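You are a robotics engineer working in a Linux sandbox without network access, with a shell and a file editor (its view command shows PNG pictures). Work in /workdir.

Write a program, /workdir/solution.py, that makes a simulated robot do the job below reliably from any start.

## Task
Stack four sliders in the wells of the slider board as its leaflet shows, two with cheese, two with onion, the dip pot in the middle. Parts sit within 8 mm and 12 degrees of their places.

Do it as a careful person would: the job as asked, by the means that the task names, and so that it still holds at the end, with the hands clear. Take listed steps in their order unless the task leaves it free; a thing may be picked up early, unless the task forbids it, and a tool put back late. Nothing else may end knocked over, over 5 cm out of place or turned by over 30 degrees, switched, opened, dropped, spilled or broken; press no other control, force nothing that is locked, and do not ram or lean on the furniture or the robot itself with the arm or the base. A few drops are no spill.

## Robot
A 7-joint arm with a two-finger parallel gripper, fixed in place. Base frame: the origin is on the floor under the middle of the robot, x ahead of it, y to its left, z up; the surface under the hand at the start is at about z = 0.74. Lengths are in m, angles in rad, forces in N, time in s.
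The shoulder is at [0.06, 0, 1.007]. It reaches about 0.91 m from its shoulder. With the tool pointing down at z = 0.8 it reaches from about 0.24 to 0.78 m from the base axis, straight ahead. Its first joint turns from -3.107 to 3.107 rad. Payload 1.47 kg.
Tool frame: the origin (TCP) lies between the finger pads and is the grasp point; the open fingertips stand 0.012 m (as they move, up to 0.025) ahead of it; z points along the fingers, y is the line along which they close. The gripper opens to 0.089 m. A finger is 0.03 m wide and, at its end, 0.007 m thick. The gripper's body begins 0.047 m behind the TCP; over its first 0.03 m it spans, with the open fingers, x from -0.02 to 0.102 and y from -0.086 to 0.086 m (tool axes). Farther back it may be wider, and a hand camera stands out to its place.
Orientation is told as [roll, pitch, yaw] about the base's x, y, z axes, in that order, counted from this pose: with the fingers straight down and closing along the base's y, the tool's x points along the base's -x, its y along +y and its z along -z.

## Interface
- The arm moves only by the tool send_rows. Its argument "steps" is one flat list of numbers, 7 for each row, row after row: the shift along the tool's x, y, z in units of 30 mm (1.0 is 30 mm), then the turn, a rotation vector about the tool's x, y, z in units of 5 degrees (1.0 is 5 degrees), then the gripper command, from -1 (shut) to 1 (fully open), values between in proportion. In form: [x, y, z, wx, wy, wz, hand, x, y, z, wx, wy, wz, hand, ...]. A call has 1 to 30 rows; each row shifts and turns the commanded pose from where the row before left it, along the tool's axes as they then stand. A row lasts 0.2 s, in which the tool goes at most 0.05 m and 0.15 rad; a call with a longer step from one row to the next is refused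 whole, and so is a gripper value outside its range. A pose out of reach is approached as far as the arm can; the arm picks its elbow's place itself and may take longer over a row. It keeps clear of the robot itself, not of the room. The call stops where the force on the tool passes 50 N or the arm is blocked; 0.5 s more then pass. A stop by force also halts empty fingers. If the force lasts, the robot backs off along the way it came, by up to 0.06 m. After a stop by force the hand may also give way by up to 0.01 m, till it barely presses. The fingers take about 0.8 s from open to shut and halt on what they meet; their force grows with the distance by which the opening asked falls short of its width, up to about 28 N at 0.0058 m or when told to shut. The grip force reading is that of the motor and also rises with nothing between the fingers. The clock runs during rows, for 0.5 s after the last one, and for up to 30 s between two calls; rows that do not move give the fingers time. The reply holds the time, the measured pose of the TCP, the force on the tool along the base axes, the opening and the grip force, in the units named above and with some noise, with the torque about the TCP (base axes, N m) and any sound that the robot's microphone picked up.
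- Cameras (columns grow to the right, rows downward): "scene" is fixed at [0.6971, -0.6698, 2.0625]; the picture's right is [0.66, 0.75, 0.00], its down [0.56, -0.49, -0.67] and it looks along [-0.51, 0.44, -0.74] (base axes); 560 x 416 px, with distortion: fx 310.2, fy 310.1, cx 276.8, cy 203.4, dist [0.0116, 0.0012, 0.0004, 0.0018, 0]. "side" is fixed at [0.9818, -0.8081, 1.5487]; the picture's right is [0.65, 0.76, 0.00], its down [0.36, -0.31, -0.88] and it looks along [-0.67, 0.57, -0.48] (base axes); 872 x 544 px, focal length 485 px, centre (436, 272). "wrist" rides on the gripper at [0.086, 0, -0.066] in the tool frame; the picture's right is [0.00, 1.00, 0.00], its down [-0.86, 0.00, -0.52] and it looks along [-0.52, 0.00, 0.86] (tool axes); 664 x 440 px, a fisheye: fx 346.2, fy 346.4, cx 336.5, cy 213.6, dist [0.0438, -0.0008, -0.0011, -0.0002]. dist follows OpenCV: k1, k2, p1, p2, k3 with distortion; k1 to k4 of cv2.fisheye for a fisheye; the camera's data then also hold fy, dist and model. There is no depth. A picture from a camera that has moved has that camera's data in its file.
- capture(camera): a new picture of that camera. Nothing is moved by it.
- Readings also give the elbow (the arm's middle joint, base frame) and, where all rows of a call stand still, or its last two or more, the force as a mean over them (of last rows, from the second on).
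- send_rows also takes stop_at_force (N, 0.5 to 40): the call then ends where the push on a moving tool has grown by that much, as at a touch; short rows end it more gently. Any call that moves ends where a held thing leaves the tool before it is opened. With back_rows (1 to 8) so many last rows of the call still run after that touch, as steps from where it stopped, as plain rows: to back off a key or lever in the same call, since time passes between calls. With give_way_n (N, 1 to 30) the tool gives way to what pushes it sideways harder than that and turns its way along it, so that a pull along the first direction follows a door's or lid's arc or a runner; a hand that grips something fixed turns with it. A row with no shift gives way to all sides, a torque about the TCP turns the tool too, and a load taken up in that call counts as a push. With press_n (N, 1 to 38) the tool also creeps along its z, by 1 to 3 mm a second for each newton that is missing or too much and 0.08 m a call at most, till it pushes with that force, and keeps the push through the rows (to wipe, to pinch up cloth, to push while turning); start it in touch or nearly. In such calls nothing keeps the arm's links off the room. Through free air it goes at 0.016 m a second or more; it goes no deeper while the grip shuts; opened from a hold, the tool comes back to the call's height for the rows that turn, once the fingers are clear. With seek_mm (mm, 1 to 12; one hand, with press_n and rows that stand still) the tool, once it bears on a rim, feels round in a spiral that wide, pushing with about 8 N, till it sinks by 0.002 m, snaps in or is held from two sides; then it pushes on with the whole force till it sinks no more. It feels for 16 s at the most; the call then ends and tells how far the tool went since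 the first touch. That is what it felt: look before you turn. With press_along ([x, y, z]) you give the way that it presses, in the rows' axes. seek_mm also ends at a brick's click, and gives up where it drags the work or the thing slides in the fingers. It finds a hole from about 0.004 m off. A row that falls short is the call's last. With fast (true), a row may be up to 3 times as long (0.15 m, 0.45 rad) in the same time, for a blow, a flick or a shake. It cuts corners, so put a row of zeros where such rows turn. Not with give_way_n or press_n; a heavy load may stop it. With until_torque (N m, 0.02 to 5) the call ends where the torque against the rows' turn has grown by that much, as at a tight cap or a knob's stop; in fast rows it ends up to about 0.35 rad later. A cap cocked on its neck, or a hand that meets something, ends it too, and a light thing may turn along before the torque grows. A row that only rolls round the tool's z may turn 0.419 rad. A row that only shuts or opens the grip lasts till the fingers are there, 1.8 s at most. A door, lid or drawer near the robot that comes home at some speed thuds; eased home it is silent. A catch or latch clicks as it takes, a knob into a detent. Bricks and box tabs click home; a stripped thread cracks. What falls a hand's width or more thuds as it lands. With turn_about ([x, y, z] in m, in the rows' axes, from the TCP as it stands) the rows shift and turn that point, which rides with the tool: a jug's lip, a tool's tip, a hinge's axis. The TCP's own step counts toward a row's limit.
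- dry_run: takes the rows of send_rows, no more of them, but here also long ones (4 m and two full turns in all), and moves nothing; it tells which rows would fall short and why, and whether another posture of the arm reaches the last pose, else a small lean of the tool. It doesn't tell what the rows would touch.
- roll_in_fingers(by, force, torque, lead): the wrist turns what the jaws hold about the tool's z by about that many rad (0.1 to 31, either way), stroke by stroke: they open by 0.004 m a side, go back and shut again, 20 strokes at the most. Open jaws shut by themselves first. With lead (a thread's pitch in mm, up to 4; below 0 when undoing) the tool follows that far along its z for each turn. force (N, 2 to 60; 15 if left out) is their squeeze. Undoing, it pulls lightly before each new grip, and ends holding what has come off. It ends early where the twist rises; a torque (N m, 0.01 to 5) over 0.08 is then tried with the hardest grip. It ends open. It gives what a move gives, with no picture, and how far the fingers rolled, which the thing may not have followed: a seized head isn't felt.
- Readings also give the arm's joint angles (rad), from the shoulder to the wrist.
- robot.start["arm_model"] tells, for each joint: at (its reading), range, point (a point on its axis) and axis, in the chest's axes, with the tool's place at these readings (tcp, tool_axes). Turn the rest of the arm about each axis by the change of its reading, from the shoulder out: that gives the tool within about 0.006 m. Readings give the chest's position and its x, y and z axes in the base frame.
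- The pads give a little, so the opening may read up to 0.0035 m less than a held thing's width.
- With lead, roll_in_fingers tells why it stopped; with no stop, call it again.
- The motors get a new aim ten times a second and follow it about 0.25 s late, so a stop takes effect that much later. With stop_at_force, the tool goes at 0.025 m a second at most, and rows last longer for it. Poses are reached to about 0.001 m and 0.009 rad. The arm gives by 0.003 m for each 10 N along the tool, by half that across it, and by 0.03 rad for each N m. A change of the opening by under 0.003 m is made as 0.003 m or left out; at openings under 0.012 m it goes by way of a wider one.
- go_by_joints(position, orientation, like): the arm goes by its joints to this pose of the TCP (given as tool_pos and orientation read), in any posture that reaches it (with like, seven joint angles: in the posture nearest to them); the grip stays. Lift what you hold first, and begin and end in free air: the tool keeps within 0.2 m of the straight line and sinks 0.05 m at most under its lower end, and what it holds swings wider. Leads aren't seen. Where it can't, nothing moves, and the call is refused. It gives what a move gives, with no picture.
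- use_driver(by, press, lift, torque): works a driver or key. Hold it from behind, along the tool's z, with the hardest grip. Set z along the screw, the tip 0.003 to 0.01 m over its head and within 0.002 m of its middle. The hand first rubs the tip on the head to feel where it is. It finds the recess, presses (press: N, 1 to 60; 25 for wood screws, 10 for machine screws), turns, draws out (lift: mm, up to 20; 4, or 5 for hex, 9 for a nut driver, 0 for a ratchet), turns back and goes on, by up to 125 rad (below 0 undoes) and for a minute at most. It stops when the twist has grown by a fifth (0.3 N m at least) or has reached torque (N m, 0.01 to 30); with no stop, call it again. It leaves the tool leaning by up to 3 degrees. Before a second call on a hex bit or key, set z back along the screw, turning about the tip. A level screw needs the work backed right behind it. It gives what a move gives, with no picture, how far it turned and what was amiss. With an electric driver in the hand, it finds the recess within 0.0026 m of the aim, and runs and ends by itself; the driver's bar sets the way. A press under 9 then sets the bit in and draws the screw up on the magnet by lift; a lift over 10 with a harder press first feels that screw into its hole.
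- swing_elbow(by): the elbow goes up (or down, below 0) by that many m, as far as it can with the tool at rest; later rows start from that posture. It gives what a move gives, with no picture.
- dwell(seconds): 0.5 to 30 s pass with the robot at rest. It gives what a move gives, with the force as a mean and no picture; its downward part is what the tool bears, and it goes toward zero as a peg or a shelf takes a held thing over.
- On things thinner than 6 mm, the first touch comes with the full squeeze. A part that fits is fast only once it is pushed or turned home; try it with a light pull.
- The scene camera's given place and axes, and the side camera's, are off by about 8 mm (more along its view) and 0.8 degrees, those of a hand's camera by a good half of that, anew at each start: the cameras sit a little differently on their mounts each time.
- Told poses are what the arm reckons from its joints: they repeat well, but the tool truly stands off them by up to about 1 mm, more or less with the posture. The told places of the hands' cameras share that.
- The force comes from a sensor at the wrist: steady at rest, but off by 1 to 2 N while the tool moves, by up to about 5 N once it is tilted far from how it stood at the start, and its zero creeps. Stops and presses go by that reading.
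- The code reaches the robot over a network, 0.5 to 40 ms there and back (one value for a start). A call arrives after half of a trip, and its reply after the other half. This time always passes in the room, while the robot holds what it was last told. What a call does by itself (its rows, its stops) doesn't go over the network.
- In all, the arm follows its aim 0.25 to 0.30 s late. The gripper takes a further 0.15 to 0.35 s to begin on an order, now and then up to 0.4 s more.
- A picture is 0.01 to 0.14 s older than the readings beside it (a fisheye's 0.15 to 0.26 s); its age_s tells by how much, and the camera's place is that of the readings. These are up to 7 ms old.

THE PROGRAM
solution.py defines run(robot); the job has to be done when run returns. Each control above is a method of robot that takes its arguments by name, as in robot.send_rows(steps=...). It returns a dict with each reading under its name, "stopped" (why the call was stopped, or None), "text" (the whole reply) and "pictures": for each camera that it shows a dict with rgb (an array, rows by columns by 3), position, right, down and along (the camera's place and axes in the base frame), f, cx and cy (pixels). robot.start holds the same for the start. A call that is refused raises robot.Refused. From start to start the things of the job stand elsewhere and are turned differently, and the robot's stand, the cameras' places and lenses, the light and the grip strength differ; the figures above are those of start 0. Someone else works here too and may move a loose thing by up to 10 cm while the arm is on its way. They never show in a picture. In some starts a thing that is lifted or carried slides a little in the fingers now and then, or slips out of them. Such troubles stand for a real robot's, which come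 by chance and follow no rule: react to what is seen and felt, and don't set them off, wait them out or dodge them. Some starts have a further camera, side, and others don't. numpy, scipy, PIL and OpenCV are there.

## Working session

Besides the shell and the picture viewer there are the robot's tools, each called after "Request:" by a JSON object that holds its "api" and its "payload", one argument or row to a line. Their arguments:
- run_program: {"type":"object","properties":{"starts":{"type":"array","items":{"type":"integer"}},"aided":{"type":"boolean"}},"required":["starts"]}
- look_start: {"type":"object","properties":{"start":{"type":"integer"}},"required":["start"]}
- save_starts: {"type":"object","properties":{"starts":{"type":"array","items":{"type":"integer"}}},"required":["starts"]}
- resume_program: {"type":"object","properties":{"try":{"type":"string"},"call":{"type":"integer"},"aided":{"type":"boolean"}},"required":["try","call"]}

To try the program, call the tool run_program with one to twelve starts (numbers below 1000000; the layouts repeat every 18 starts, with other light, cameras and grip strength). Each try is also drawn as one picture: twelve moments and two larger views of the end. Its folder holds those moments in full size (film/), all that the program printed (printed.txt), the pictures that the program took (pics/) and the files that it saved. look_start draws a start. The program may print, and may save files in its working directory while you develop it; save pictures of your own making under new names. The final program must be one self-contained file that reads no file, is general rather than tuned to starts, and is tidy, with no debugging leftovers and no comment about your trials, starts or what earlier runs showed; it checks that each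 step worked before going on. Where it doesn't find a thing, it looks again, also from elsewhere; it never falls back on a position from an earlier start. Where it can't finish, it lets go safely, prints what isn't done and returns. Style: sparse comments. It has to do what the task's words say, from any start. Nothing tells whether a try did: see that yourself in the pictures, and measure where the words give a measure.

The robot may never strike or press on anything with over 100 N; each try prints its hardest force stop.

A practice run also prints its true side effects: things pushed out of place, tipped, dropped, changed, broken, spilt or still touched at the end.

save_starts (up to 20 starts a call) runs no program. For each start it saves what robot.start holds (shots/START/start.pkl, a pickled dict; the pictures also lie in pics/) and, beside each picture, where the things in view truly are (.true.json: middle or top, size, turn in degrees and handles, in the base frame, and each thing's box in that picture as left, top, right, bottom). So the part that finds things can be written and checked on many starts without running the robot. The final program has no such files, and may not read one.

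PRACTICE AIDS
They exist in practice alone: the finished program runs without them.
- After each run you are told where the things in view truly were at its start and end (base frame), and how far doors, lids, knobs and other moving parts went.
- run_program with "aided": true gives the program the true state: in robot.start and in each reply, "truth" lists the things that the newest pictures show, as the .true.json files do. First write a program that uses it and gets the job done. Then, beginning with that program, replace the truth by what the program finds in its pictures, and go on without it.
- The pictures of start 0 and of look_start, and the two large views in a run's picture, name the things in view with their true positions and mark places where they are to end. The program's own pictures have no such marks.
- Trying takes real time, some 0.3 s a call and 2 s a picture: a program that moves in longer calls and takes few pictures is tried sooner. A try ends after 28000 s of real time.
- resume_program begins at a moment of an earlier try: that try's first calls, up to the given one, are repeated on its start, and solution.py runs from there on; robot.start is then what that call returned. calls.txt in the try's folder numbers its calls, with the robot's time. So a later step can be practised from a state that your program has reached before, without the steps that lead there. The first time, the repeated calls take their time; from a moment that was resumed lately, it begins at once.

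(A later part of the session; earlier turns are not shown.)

View /workdir/v/a.png

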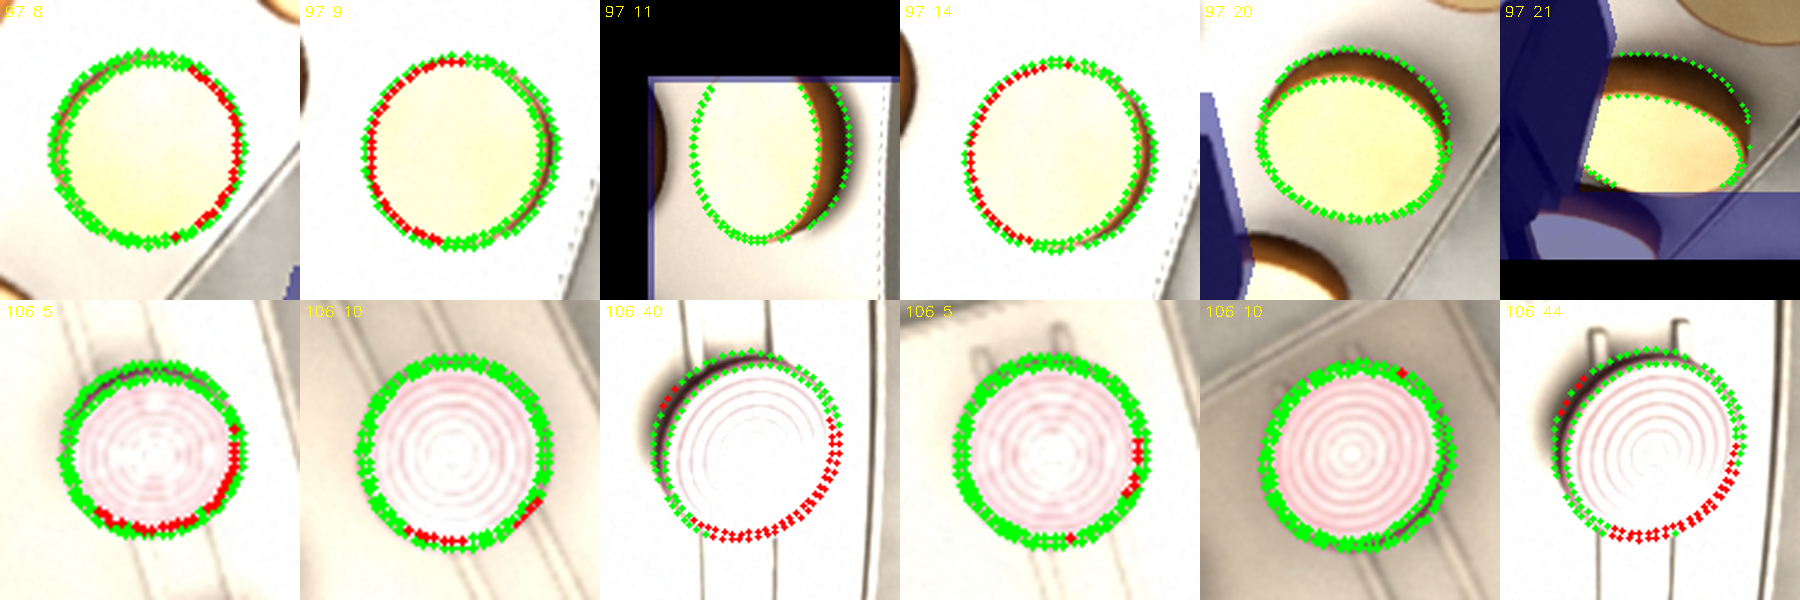

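```bash
cd /workdir && wc -l src/*.py dev.py && cat src/a_vision.py src/b_fit.py
```

```text
  123 src/a_vision.py
  185 src/b_fit.py
  137 src/c_find.py
  142 src/d_arm.py
  438 src/e_job.py
   65 dev.py
 1090 total
import copy
from collections import Counter

import cv2
import numpy as np
from scipy.spatial.transform import Rotation

TABLE = 0.74
MM = 0.001


def turn(vector):
    return cv2.Rodrigues(np.asarray(vector, float))[0]


def about_z(angle):
    return turn([0, 0, angle])


def unit(angle):
    return np.stack([np.cos(angle), np.sin(angle), 0 * np.asarray(angle)], -1)


def wrap(angle, period=2 * np.pi):
    return (angle + period / 2) % period - period / 2


def yaw_of(rotation):
    return np.arctan2(rotation[1, 0] - rotation[0, 1], rotation[0, 0] + rotation[1, 1])


def tip_length(opening):
    """How far the fingertips stand ahead of the TCP."""
    return np.sqrt(0.055 ** 2 - (opening / 2 - 0.0089) ** 2) - 0.0297


def table_grey(rgb):
    """Samples of the coolest colour that covers much of the picture."""
    samples = cv2.blur(rgb, (5, 5))[::3, ::3].reshape(-1, 3) + 1
    lit = (samples.max(1) < 250) & (samples.min(1) > 50)
    samples = samples[lit] if lit.mean() > 0.05 else samples
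    warmth = samples[:, 0] / samples[:, 2]
    return samples[warmth < 1.17 * np.percentile(warmth, 12)]


class Eye:
    """The wrist camera's mount on the tool: as it is told, and its error."""

    def __init__(self, picture, position, rotation):
        axes = np.array([picture['right'], picture['down'], picture['along']]).T
        self.place = rotation.T @ (picture['position'] - position)
        self.axes = Rotation.from_matrix(rotation.T @ axes).as_matrix()
        self.error = np.zeros(6)


class View:
    """A picture as brightness, redness and yellowness, with the table's grey at (1, 0, 0)."""

    def __init__(self, picture, eye=None, position=None, rotation=None, opening=None, cast=None):
        self.picture, self.eye, self.position, self.rotation = picture, eye, position, rotation
        rgb = np.asarray(picture['rgb'], np.float32)
        grey = table_grey(rgb)
        self.cast = np.median(grey / grey[:, 1:2], 0) if cast is None else cast
        r, g, b = np.moveaxis(rgb / (self.cast * np.median(grey[:, 1])).astype(np.float32), -1, 0)
        self.image = cv2.GaussianBlur(np.dstack([(r + g + b) / 3, r - g, g - b]), (0, 0), 0.8)
        self.glare = 235 / np.median(grey[:, 1]) / self.cast.mean()
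        self.free = np.ones(rgb.shape[:2], np.uint8)
        self.free[:3] = self.free[-3:] = self.free[:, :3] = self.free[:, -3:] = 0
        if eye is not None:
            self.mask_gripper(opening)

    def camera(self):
        if self.eye is None:
            p = self.picture
            return np.array(p['position']), np.array([p['right'], p['down'], p['along']]).T
        eye = self.eye
        return (self.position + self.rotation @ (eye.place + eye.error[:3]),
                self.rotation @ turn(eye.error[3:]) @ eye.axes)

    def project(self, points):
        place, axes = self.camera()
        p = self.picture
        x, y, z = np.moveaxis((points - place) @ axes, -1, 0)
        r = np.hypot(x, y) + 1e-9
        a = np.arctan2(r, z)
        if self.eye is None:
            a = np.tan(np.minimum(a, 1.4))
        else:
            a = a * np.polyval([*p['dist'][3::-1], 1], np.minimum(a, 1.5) ** 2)
        return np.stack([p['cx'] + p['f'] * a * x / r, p['cy'] + p.get('fy', p['f']) * a * y / r], -1)

    def mask_gripper(self, opening):
        self.free[-len(self.free) // 12:] = 0
        tip, half = tip_length(opening), opening / 2
        for side in (-1, 1):
            for ys, zs in (((0, 0.012), (tip - 0.01, tip + 0.002)), ((0, 0.019), (tip - 0.05, tip - 0.008)),
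                           ((-0.004, 0.034), (tip - 0.07, tip - 0.04)), ((0.01, 0.06), (-0.06, -0.04))):
                box = [[x, side * (half + y), z] for x in (-0.017, 0.017) for y in ys for z in zs]
                self.mask(self.position + np.array(box) @ self.rotation.T)

    def mask(self, points):
        cv2.fillConvexPoly(self.free, cv2.convexHull(np.round(self.project(points)).astype(np.int32)), 0)

    def without(self, things):
        view = copy.copy(self)
        view.free = self.free.copy()
        for thing in things:
            view.mask(thing.world(thing.outline(self, whole=True)[0] * [1.08, 1.08, 1]))
        return view

    def read(self, pixels):
        """The colours at these pixels, and whether they can be seen."""
        flat = np.float32(pixels).reshape(-1, pixels.shape[-2], 2)
        colours = cv2.remap(self.image, flat, None, cv2.INTER_LINEAR, borderMode=cv2.BORDER_REPLICATE)
        seen = cv2.remap(self.free, flat, None, cv2.INTER_NEAREST)
        return colours.reshape(*pixels.shape[:-1], 3), seen.reshape(pixels.shape[:-1]) > 0

    def plan(self, centre, half, z, step):
        """The picture as seen from above on a level plane: points, colours, seen."""
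        ticks = np.arange(-half, half + step / 2, step)
        x, y = np.meshgrid(centre[0] + ticks, centre[1] + ticks)
        points = np.dstack([x, y, np.full_like(x, z)])
        return (points, *self.read(self.project(points)))


# Shapes are (radius, height) profiles in mm; for squares the radius is half the side.
SHAPES = {
    'board': [(90, 17)],
    'pot': [(16.5, 0), (18, 30)],
    'base': [(25, 0), (27.3, 4), (27.9, 11), (27.3, 16)],
    'patty': [(26, 0), (27.5, 3), (27.8, 11), (25.9, 14)],
    'cheese': [(21.7, 0), (21.8, 5)],
    'onion': [(24.3, 0), (24.7, 7)],
    'top': [(27, 0), (28.1, 3), (28.1, 7), (27.5, 11.5), (25, 16), (20.5, 19.7), (14.5, 22.6), (7, 24.4), (1, 25)],
}
SQUARE = ('board', 'cheese')
# Edges within the outline: radius, height, and how the colour changes outward.
RINGS = {
    'pot': [(14.7, 30, (1, 0, 0)), (17.9, 30, (-1, 0, 0))],
    'base': [(25.8, 16, (-0.7, 0.7, 0))],
    'onion': [(22.75, 7, (-1, 0, 0))],
    'cheese': [(21.8, 5, (0, 0, -1))],
}
WEIGHTS = np.array([0.5, 1, 1], np.float32)


class Thing:
    """A thing's pose: x, y, z of its foot, its lean about x and y, and its yaw."""

    def __init__(self, kind, foot, yaw=0.0):
        self.kind, self.pose = kind, np.array([*foot, 0, 0, yaw], float)
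        self.profile = np.array(SHAPES[kind]) * MM
        self.radius, self.height = self.profile.max(0)
        self.support = 0.0

    def copy(self):
        other = Thing(self.kind, self.foot)
        other.pose, other.support = self.pose.copy(), self.support
        return other

    @property
    def foot(self):
        return self.pose[:3]

    @property
    def top(self):
        return self.foot + [0, 0, self.height]

    @property
    def lean(self):
        return np.hypot(*self.pose[3:5])

    @property
    def rotation(self):
        return turn([*self.pose[3:5], 0]) @ about_z(self.pose[5])

    def moved(self, rotation, pivot, goal):
        """The thing once it is turned about the pivot, and the pivot is taken to the goal."""
        other, rotated = self.copy(), rotation @ self.rotation
        yaw = yaw_of(rotated)
        lean = Rotation.from_matrix(rotated @ about_z(-yaw)).as_rotvec()
        other.pose[:] = *(goal + rotation @ (self.foot - pivot)), *lean[:2], yaw
        return other

    def world(self, points):
        return self.foot + np.asarray(points) @ self.rotation.T

    def distance(self, points):
        """How far points lie outside the thing, as seen from above."""
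        local = (np.asarray(points) - self.foot) @ about_z(self.pose[5])[:, :2]
        if self.kind not in SQUARE:
            return np.linalg.norm(local, axis=-1) - self.radius
        beyond = abs(local) - self.radius
        return np.linalg.norm(np.maximum(beyond, 0), axis=-1) + np.minimum(beyond.max(-1), 0)

    def coincides(self, other):
        apart = other.foot - self.foot
        return self.kind == other.kind and np.hypot(*apart[:2]) < 0.02 and abs(apart[2]) < max(0.6 * self.height, 0.006)

    def outline(self, view, whole=False):
        """Points of the visible edges in the thing's frame, their outward ways and colour changes."""
        camera = (view.camera()[0] - self.foot) @ self.rotation
        if self.kind in SQUARE:
            count = 24 if self.kind == 'board' else 14
            out = np.repeat(unit(np.arange(4) * np.pi / 2), count, 0)
            slide = np.cross([0, 0, 1], out) * np.tile(np.linspace(-0.9, 0.9, count), 4)[:, None] * self.radius
        else:
            out = unit(np.arange(60) * np.pi / 30)
            slide = 0 * out
        radii, heights = self.profile.T
        reach = (radii - (out @ camera)[:, None]) / np.maximum(camera[2] - heights, 0.01)
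        radii, heights = self.profile[reach.argmax(1)].T
        points = [out * radii[:, None] + slide + np.outer(heights, [0, 0, 1])]
        changes = [0 * out]
        for radius, height, change in RINGS.get(self.kind, []):
            points.append((out * radius + [0, 0, height]) * MM + slide)
            changes.append(0 * out + change)
        if self.kind == 'pot' and not whole:
            points, changes = points[1:], changes[1:]
        return np.vstack(points), np.vstack([out] * len(points)), np.vstack(changes)


def edge_strength(view, pixels, normals, changes):
    outer, seen_outer = view.read(pixels + normals)
    inner, seen_inner = view.read(pixels - normals)
    step = outer - inner
    strength = np.where(changes.any(-1), np.maximum((step * changes).sum(-1), 0) * 0.5,
                        np.linalg.norm(step * WEIGHTS, axis=-1))
    return strength, 0.3 + (outer[..., 0] + inner[..., 0]) * 0.35, seen_outer & seen_inner


def edge_lines(thing, view):
    points, out, changes = thing.outline(view)
    pixels = view.project(thing.world(points))
    along = view.project(thing.world(points + np.cross([0, 0, MM], out))) - pixels
    normals = along[:, ::-1] * [-1, 1] / np.linalg.norm(along, axis=1, keepdims=True)
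    return points, pixels, normals, changes


def find_edges(thing, view, width):
    """The edge nearest to each outline point, within so many pixels."""
    points, pixels, normals, changes = edge_lines(thing, view)
    offsets = np.arange(-width, width + 0.1, 0.5)
    strength, light, seen = edge_strength(view, pixels[:, None] + offsets[:, None] * normals[:, None],
                                          normals[:, None], changes[:, None])
    strength /= light.mean(1, keepdims=True)
    left, middle, right = strength[:, :-2], strength[:, 1:-1], strength[:, 2:]
    peaks = (middle >= left) & (middle > right)
    best = (peaks * middle * np.exp(-(offsets[1:-1] / width) ** 2)).argmax(1)
    rows = np.arange(len(best))
    left, middle, right = left[rows, best], middle[rows, best], right[rows, best]
    offset = offsets[1:-1][best] + 0.25 * (left - right) / np.minimum(left - 2 * middle + right, -1e-9)
    seen = seen.all(1)
    weight = (seen & peaks[rows, best]) * np.clip((middle - 0.02) / 0.05, 0, 1)
    offset = np.where(weight > 0, offset, 0)
    return points, pixels + offset[:, None] * normals, normals, weight, seen


def adjust(things, views, spread, eye=None, widths=(5, 3, 2.5)):
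    """Fit the poses, and with an eye its mount too, to the edges; spread is how far each may stray."""
    states = [thing.pose for thing in things] + ([eye.error] if eye else [])
    spread = np.concatenate([np.ravel(spread), [0.01] * 3 + [0.012] * 3 if eye else []])
    prior = np.concatenate(states)
    free = np.flatnonzero(spread)

    def put(values):
        for state, part in zip(states, values.reshape(-1, 6)):
            state[:] = part

    def misses():
        return [((view.project(thing.world(points)) - pixels) * normals).sum(1)
                for thing, view, (points, pixels, normals, _, _) in pairs]

    for width in widths:
        pairs = [(thing, view, find_edges(thing, view, width)) for thing in things for view in views]
        weight = np.concatenate([edges[3] for _, _, edges in pairs])
        values, miss, slopes = np.concatenate(states), np.concatenate(misses()), []
        for index in free:
            put(values + 1e-5 * (np.arange(len(values)) == index))
            slopes.append((np.concatenate(misses()) - miss) / 1e-5 * spread[index])
        slopes, strayed, step = np.array(slopes).T, (values - prior)[free] / spread[free], np.zeros(len(free))
        for scale in (width / 2, width / 3, 0.7, 0.7):
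            weighted = slopes.T * weight * 0.3 / (1 + ((miss + slopes @ step) / scale) ** 2)
            step = -np.linalg.solve(weighted @ slopes + np.eye(len(free)), weighted @ miss + strayed)
        values[free] += step * spread[free]
        put(values)
    for thing in things:
        marks = [(edges[3] * np.exp(-(miss / 2) ** 2), edges[4])
                 for (other, _, edges), miss in zip(pairs, misses()) if other is thing]
        hits, seen = np.concatenate(marks, 1)
        thing.support = hits.sum() / max(seen.sum(), (0.15 if thing.kind == 'board' else 0.5) * len(seen) / len(views))


def slide_onto(thing, view, reach, turns=(0,), axes=((1, 0, 0), (0, 1, 0))):
    """Shift the thing along these axes to where its outline lies best on edges."""
    ticks = np.linspace(-reach, reach, 2 * min(int(reach / (0.8 * MM)), 15) + 1)
    shifts = np.stack(np.meshgrid(*[ticks] * len(axes)), -1).reshape(-1, len(axes)) @ np.array(axes)
    start, best = thing.pose.copy(), (-1, None)
    for angle in turns:
        thing.pose[5] = start[5] + angle
        points, _, normals, changes = edge_lines(thing, view)
        pixels = view.project(thing.world(points) + shifts[:, None])
        strength, light, seen = edge_strength(view, pixels, normals, changes)
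        scores = np.where(seen, strength / (strength + 0.1 * light), 0.15).mean(1)
        if scores.max() > best[0]:
            best = scores.max(), thing.pose + [*shifts[scores.argmax()], 0, 0, 0]
    thing.pose[:] = best[1]
    return best[0]
```

```bash
cd /workdir && cat src/c_find.py src/d_arm.py
```

```text
# Hue in degrees, saturation and brightness, each from and to.
COLOURS = {
    'board': ((17, 37), (0.2, 0.65), (0.3, 1.1)),
    'pot': ((-15, 14), (0.4, 9), (0.08, 1.1)),
    'base': ((52, 120), (0.14, 0.45), (0.5, 9)),
    'patty': ((8, 34), (0.13, 0.6), (0.1, 0.68)),
    'cheese': ((53, 90), (0.44, 1.2), (0.3, 9)),
    'onion': ((-75, 5), (0.04, 0.5), (0.45, 9)),
    'top': ((32, 52), (0.48, 1.0), (0.28, 1.4)),
}


def coloured(colours, kind, lenient=False):
    light, red, yellow = np.moveaxis(colours, -1, 0)
    values = np.degrees(np.arctan2(yellow, red)), np.hypot(red, yellow) / np.maximum(light, 0.05), light
    ranges = np.array(COLOURS[kind])
    if lenient:
        ranges = ranges * [[1, 1], [0.85, 1.25], [0.5, 1.15]] + [[-4, 4], [0, 0], [0, 0]]
    return np.all([(low <= value) & (value <= high) for value, (low, high) in zip(values, ranges)], 0)


def face(thing, view, lenient=False):
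    """Which shares of the thing's upper face can be seen, and have its colour."""
    x, y = np.meshgrid(*[np.linspace(-0.7, 0.7, 28) * thing.radius * (0.8 if thing.kind == 'pot' else 1)] * 2)
    height = thing.height * (0.85 if thing.kind in ('top', 'pot') else 1)
    colours, seen = view.read(view.project(thing.world(np.dstack([x, y, 0 * x + height]))))
    right = coloured(cv2.blur(colours, (5, 5)), thing.kind, lenient)
    if lenient and thing.kind in ('base', 'onion'):
        right |= colours[..., 0] > view.glare
    return seen.mean(), (right & seen).sum() / max(seen.sum(), 1)


def mean_under(kernel, image, seen):
    kernel = np.float32(kernel / kernel.sum())
    share = cv2.filter2D(np.float32(seen), -1, kernel, borderType=cv2.BORDER_CONSTANT)
    total = cv2.filter2D(np.float32(image * seen[..., None]), -1, kernel, borderType=cv2.BORDER_CONSTANT)
    return total / np.maximum(share, 0.05)[..., None], share


def spot_board(view):
    """The best brown square of the board's size within the arm's reach, or None."""
    step, best = 0.005, (0.4, None)
    board = Thing('board', [0, 0, TABLE])
    points, colours, seen = view.plan([0, 0], 0.9, TABLE + board.height, step)
    wood = np.float32(coloured(colours, 'board') & seen)
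    x, y = np.meshgrid(*[np.arange(-31, 32) * step] * 2)
    for yaw in np.radians(np.arange(0, 90, 5)):
        size = np.maximum(abs(x * np.cos(yaw) + y * np.sin(yaw)), abs(y * np.cos(yaw) - x * np.sin(yaw)))
        inside, around = size < board.radius, (size > board.radius) & (size < board.radius + 0.02)
        scores = cv2.filter2D(wood, -1, np.float32(inside / inside.sum() - around / around.sum()))
        if scores.max() > best[0]:
            best = scores.max(), Thing('board', [*points.reshape(-1, 3)[scores.argmax(), :2], TABLE], yaw)
    return best[1]


def spot_parts(view, kinds):
    """Blots of a part's colour and size that stand out from their ground: kind and a point on the line of sight."""
    step = 0.002
    points, colours, seen = view.plan(view.camera()[0], 0.34, TABLE + 0.017, step)
    smooth = cv2.GaussianBlur(colours, (0, 0), 1.2)
    distance = np.hypot(*np.meshgrid(*[np.arange(-22, 23) * step] * 2))
    for kind in kinds:
        radius = Thing(kind, [0, 0, 0]).radius * (0.85 if kind == 'pot' else 1)
        layers = np.dstack([colours, coloured(smooth, kind)])
        inner, share = mean_under(distance < 0.85 * radius, layers, seen)
        outer, _ = mean_under(abs(distance / radius - 1.3) < 0.15, layers, seen)
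        contrast = np.linalg.norm((inner - outer)[..., :3] * WEIGHTS, axis=-1)
        apart = inner[..., 3] - outer[..., 3] > 0.4
        if kind == 'patty':
            apart |= inner[..., 0] < 0.75 * outer[..., 0]
        scores = np.float32((share > 0.8) * (inner[..., 3] > 0.55) * inner[..., 3] * contrast)
        for point in points[apart & (scores > 0.04) & (scores == cv2.dilate(scores, np.ones((15, 15))))]:
            yield kind, point


def freedom(kind, across, height, lean=0.0):
    return [across, across, height, lean, lean, 0.15 * (kind in SQUARE)]


def is_there(thing, views, expected=False):
    """Whether edges and colour bear the thing out; less is asked of one that is expected there."""
    seen, right = np.array([face(thing, view, expected) for view in views]).T
    enough = 0.6 if thing.kind == 'board' else 0.47 if expected else 0.62
    return thing.support > enough and seen @ right > 0.55 * max(seen.sum(), 0.1)


def follow(thing, view, reach, height=0.003, lean=0.0):
    """The thing as this view shows it, if it is within reach of where it is expected."""
    guesses = thing.copy(), thing.copy()
    slide_onto(guesses[0], view, reach, np.radians([-10, -5, 0, 5, 10]) if thing.kind == 'cheese' else [0])
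    for guess in guesses:
        adjust([guess], [view], freedom(thing.kind, 0.003, height, lean))
    best = max(guesses, key=lambda guess: guess.support)
    return best if is_there(best, [view], expected=True) else None


def settle_pose(thing, views, height, widths=(5, 3, 2.5)):
    """Fit a part to several views; it is taken to lie level unless it clearly leans."""
    leaning = thing.copy()
    adjust([leaning], views, freedom(thing.kind, 0.005, height, 0.15), widths=(8, 6, *widths))
    thing.pose[3:5] = 0
    adjust([thing], views, freedom(thing.kind, 0.005, height), widths=widths)
    return leaning if leaning.lean > 0.08 and leaning.support > thing.support + 0.06 else thing


def find_parts(views, kinds, board):
    found = []
    blots = [(view, *blot) for view in views for blot in spot_parts(view, kinds)]
    for view, kind, point in sorted(blots, key=lambda blot: np.linalg.norm(blot[2] - blot[0].camera()[0])):
        camera, guesses = view.camera()[0], []
        pixel = view.project(point)
        if any(other.kind == kind and np.linalg.norm(view.project(other.top) - pixel) < 15 for other in found):
            continue
        for level in (0.004, 0.015, 0.028, 0.042, 0.055) if board.distance(point) < 0.05 else (0.004, 0.015):
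            thing = Thing(kind, [0, 0, TABLE + level])
            share = (camera[2] - thing.foot[2] - 0.7 * thing.height) / (camera[2] - point[2])
            thing.foot[:2] = (camera + share * (point - camera))[:2]
            score = slide_onto(thing, view, 0.009, np.radians(np.arange(0, 90, 7.5)) if kind == 'cheese' else [0])
            if score > 0.4 and face(thing, view)[1] > 0.5:
                guesses.append((score, thing))
        fits = []
        for _, thing in sorted(guesses, key=lambda guess: -guess[0])[:3]:
            showing = [other for other in views if face(thing, other)[0] > 0.8
                       and np.linalg.norm((other.camera()[0] - thing.foot)[:2]) < 0.3]
            showing = sorted(showing, key=lambda other: np.linalg.norm(other.camera()[0] - thing.foot))[:3]
            # On the board a part may lie at any height, and it takes two views to tell which.
            if len(showing) > (board.distance(thing.foot) < 0):
                thing = settle_pose(thing, showing, 0.008, (6, 4, 3, 2.5))
                if is_there(thing, showing) and thing.foot[2] > TABLE - 0.006:
                    fits.append(thing)
        if fits:
            thing = max(fits, key=lambda fit: fit.support)
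            if not any(thing.coincides(other) for other in found):
                found.append(thing)
    return found


SHOULDER = np.array([0.06, 0, 1.007])
FLIP = np.diag([1.0, -1, -1])
UP = np.array([0, 0, 1.0])
WIDEST = 0.0887
TRAVEL = TABLE + 0.14


class Setback(Exception):
    pass


def azimuth(point):
    return np.arctan2(point[1] - SHOULDER[1], point[0] - SHOULDER[0])


def facing(heading, tilt):
    """The tool with its camera toward the heading and its fingers leaning that way by tilt."""
    return about_z(heading) @ FLIP @ turn([0, tilt, 0])


def twist_of(position, rotation):
    return wrap(yaw_of(rotation @ FLIP) - azimuth(position))


def within_reach(position, rotation):
    wrist = position - 0.247 * rotation[:, 2] - SHOULDER
    along = wrist @ rotation[:, 2]
    return np.hypot(along, np.sqrt(wrist @ wrist - along ** 2) - 0.076) < 0.635


class Arm:
    def __init__(self, robot):
        self.robot, self.hand = robot, 1.0
        self.note(robot.start)
        self.aim, self.aim_axes = self.position, self.rotation

    def note(self, reply):
        self.position = np.array(reply['tool_pos'], float)
        self.rotation = Rotation.from_euler('xyz', reply['orientation']).as_matrix() @ np.diag([-1.0, 1, -1])
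        self.width, self.squeeze, self.joints = reply['grip_width'], reply['gripper_force'], reply['joint angles']
        return reply.get('stopped')

    def send(self, rows, **options):
        for first in range(0, len(rows), 30):
            steps = [float(value) for row in rows[first:first + 30] for value in row]
            try:
                stopped = self.note(self.robot.send_rows(steps=steps, **options))
            except self.robot.Refused as refusal:
                return str(refusal)
            if stopped:
                return stopped

    def wait(self, seconds=0.5):
        self.note(self.robot.dwell(seconds=seconds))

    def move(self, position, rotation=None, step=0.04, touch=None):
        """Go straight to a pose, never turning the wrist through its end stop. Tells why it stopped, if so."""
        rotation = self.aim_axes if rotation is None else rotation
        shift = position - self.aim
        twist = wrap(twist_of(self.aim, self.aim_axes) + self.joints[6]) - self.joints[6]
        spin = wrap(azimuth(position) - azimuth(self.aim)) + twist_of(position, rotation) - twist
        rest = Rotation.from_matrix(about_z(-spin) @ rotation @ self.aim_axes.T).as_rotvec()
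        count = int(max(np.linalg.norm(shift) / step, (abs(spin) + np.linalg.norm(rest)) / 0.135)) + 1
        rows, axes = [], self.aim_axes
        for share in np.arange(1, count + 1) / count:
            following = about_z(spin * share) @ turn(rest * share) @ self.aim_axes
            angles = Rotation.from_matrix(axes.T @ following).as_rotvec()
            rows.append([*axes.T @ shift / count / 0.03, *np.degrees(angles) / 5, self.hand])
            axes = following
        stopped = self.send(rows, **({'stop_at_force': touch} if touch else {}))
        # The joints move in steps, so a reading tells only roughly where the arm now aims.
        trust = 1 if stopped or np.linalg.norm(self.position - position) > 0.004 else 0.5
        self.aim = position + trust * (self.position - position)
        self.aim_axes = turn(trust * Rotation.from_matrix(self.rotation @ rotation.T).as_rotvec()) @ rotation
        return stopped

    def go(self, position, rotation=None, **options):
        stopped = self.move(position, rotation, **options)
        if stopped or np.linalg.norm(self.position - position) > 0.008:
            raise Setback(f'the arm was held up ({stopped})')

    def rise(self, height=TRAVEL):
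        if self.position[2] < height - 0.005:
            self.go(np.array([*self.position[:2], height]), step=0.025)

    def unwind(self):
        """With the upper arm upright, the first and third joints drift apart; set them back in free air."""
        heading = float(azimuth(self.position))
        position = SHOULDER + 0.4 * unit(heading)
        if stopped := self.move(position, facing(heading, 0)):
            raise Setback(f'the arm was held up ({stopped})')
        try:
            self.note(self.robot.go_by_joints(position=position.tolist(), orientation=[0, 0, wrap(heading + np.pi)],
                                              like=[heading, -0.3, 0, 2.2, 0, 1.2, 0]))
        except self.robot.Refused:
            return
        self.aim, self.aim_axes = self.position, self.rotation

    def travel(self, position, rotation):
        """Take the empty hand over the things on the table, and round the robot's own column."""
        self.rise()
        if abs(self.joints[2]) > 0.7 or abs(self.joints[6]) > 2.5 or abs(self.joints[0] - azimuth(self.position)) > 1.2:
            self.unwind()
        while abs(wrap(azimuth(position) - azimuth(self.position))) > 1.2:
            swing = about_z(0.8 * np.sign(wrap(azimuth(position) - azimuth(self.position))))
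            self.go(SHOULDER + swing @ (self.position - SHOULDER), swing @ self.rotation)
        self.go(np.array([*position[:2], max(position[2], TRAVEL)]), rotation)

    def open_to(self, width):
        self.hand = min(2 * width / WIDEST - 1, 1)

    def release(self, width):
        self.open_to(width)
        self.send([[0] * 6 + [self.hand]])
        for _ in range(6):
            self.wait()
            if self.width > min(width, WIDEST) - 0.003:
                return
        raise Setback('the fingers did not open')

    def settle_grip(self):
        steady = 0
        for _ in range(12):
            width, squeeze = self.width, self.squeeze
            self.wait()
            steady = steady + 1 if abs(self.width - width) < 0.0007 and abs(self.squeeze - squeeze) < 2 else 0
            if steady >= (2 if 1.5 < self.squeeze < 8 else 4):
                return

    def close(self, width):
        """Close gently; a grip that comes out hard is taken anew."""
        openings = np.linspace((self.hand + 1) * WIDEST / 2, width, 5)
        for attempt in range(3):
            if attempt:
                self.release(openings[0])
            self.open_to(width)
            self.send([[0] * 6 + [2 * opening / WIDEST - 1] for opening in openings[1:]])
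            self.settle_grip()
            if self.squeeze < 14:
                return
```

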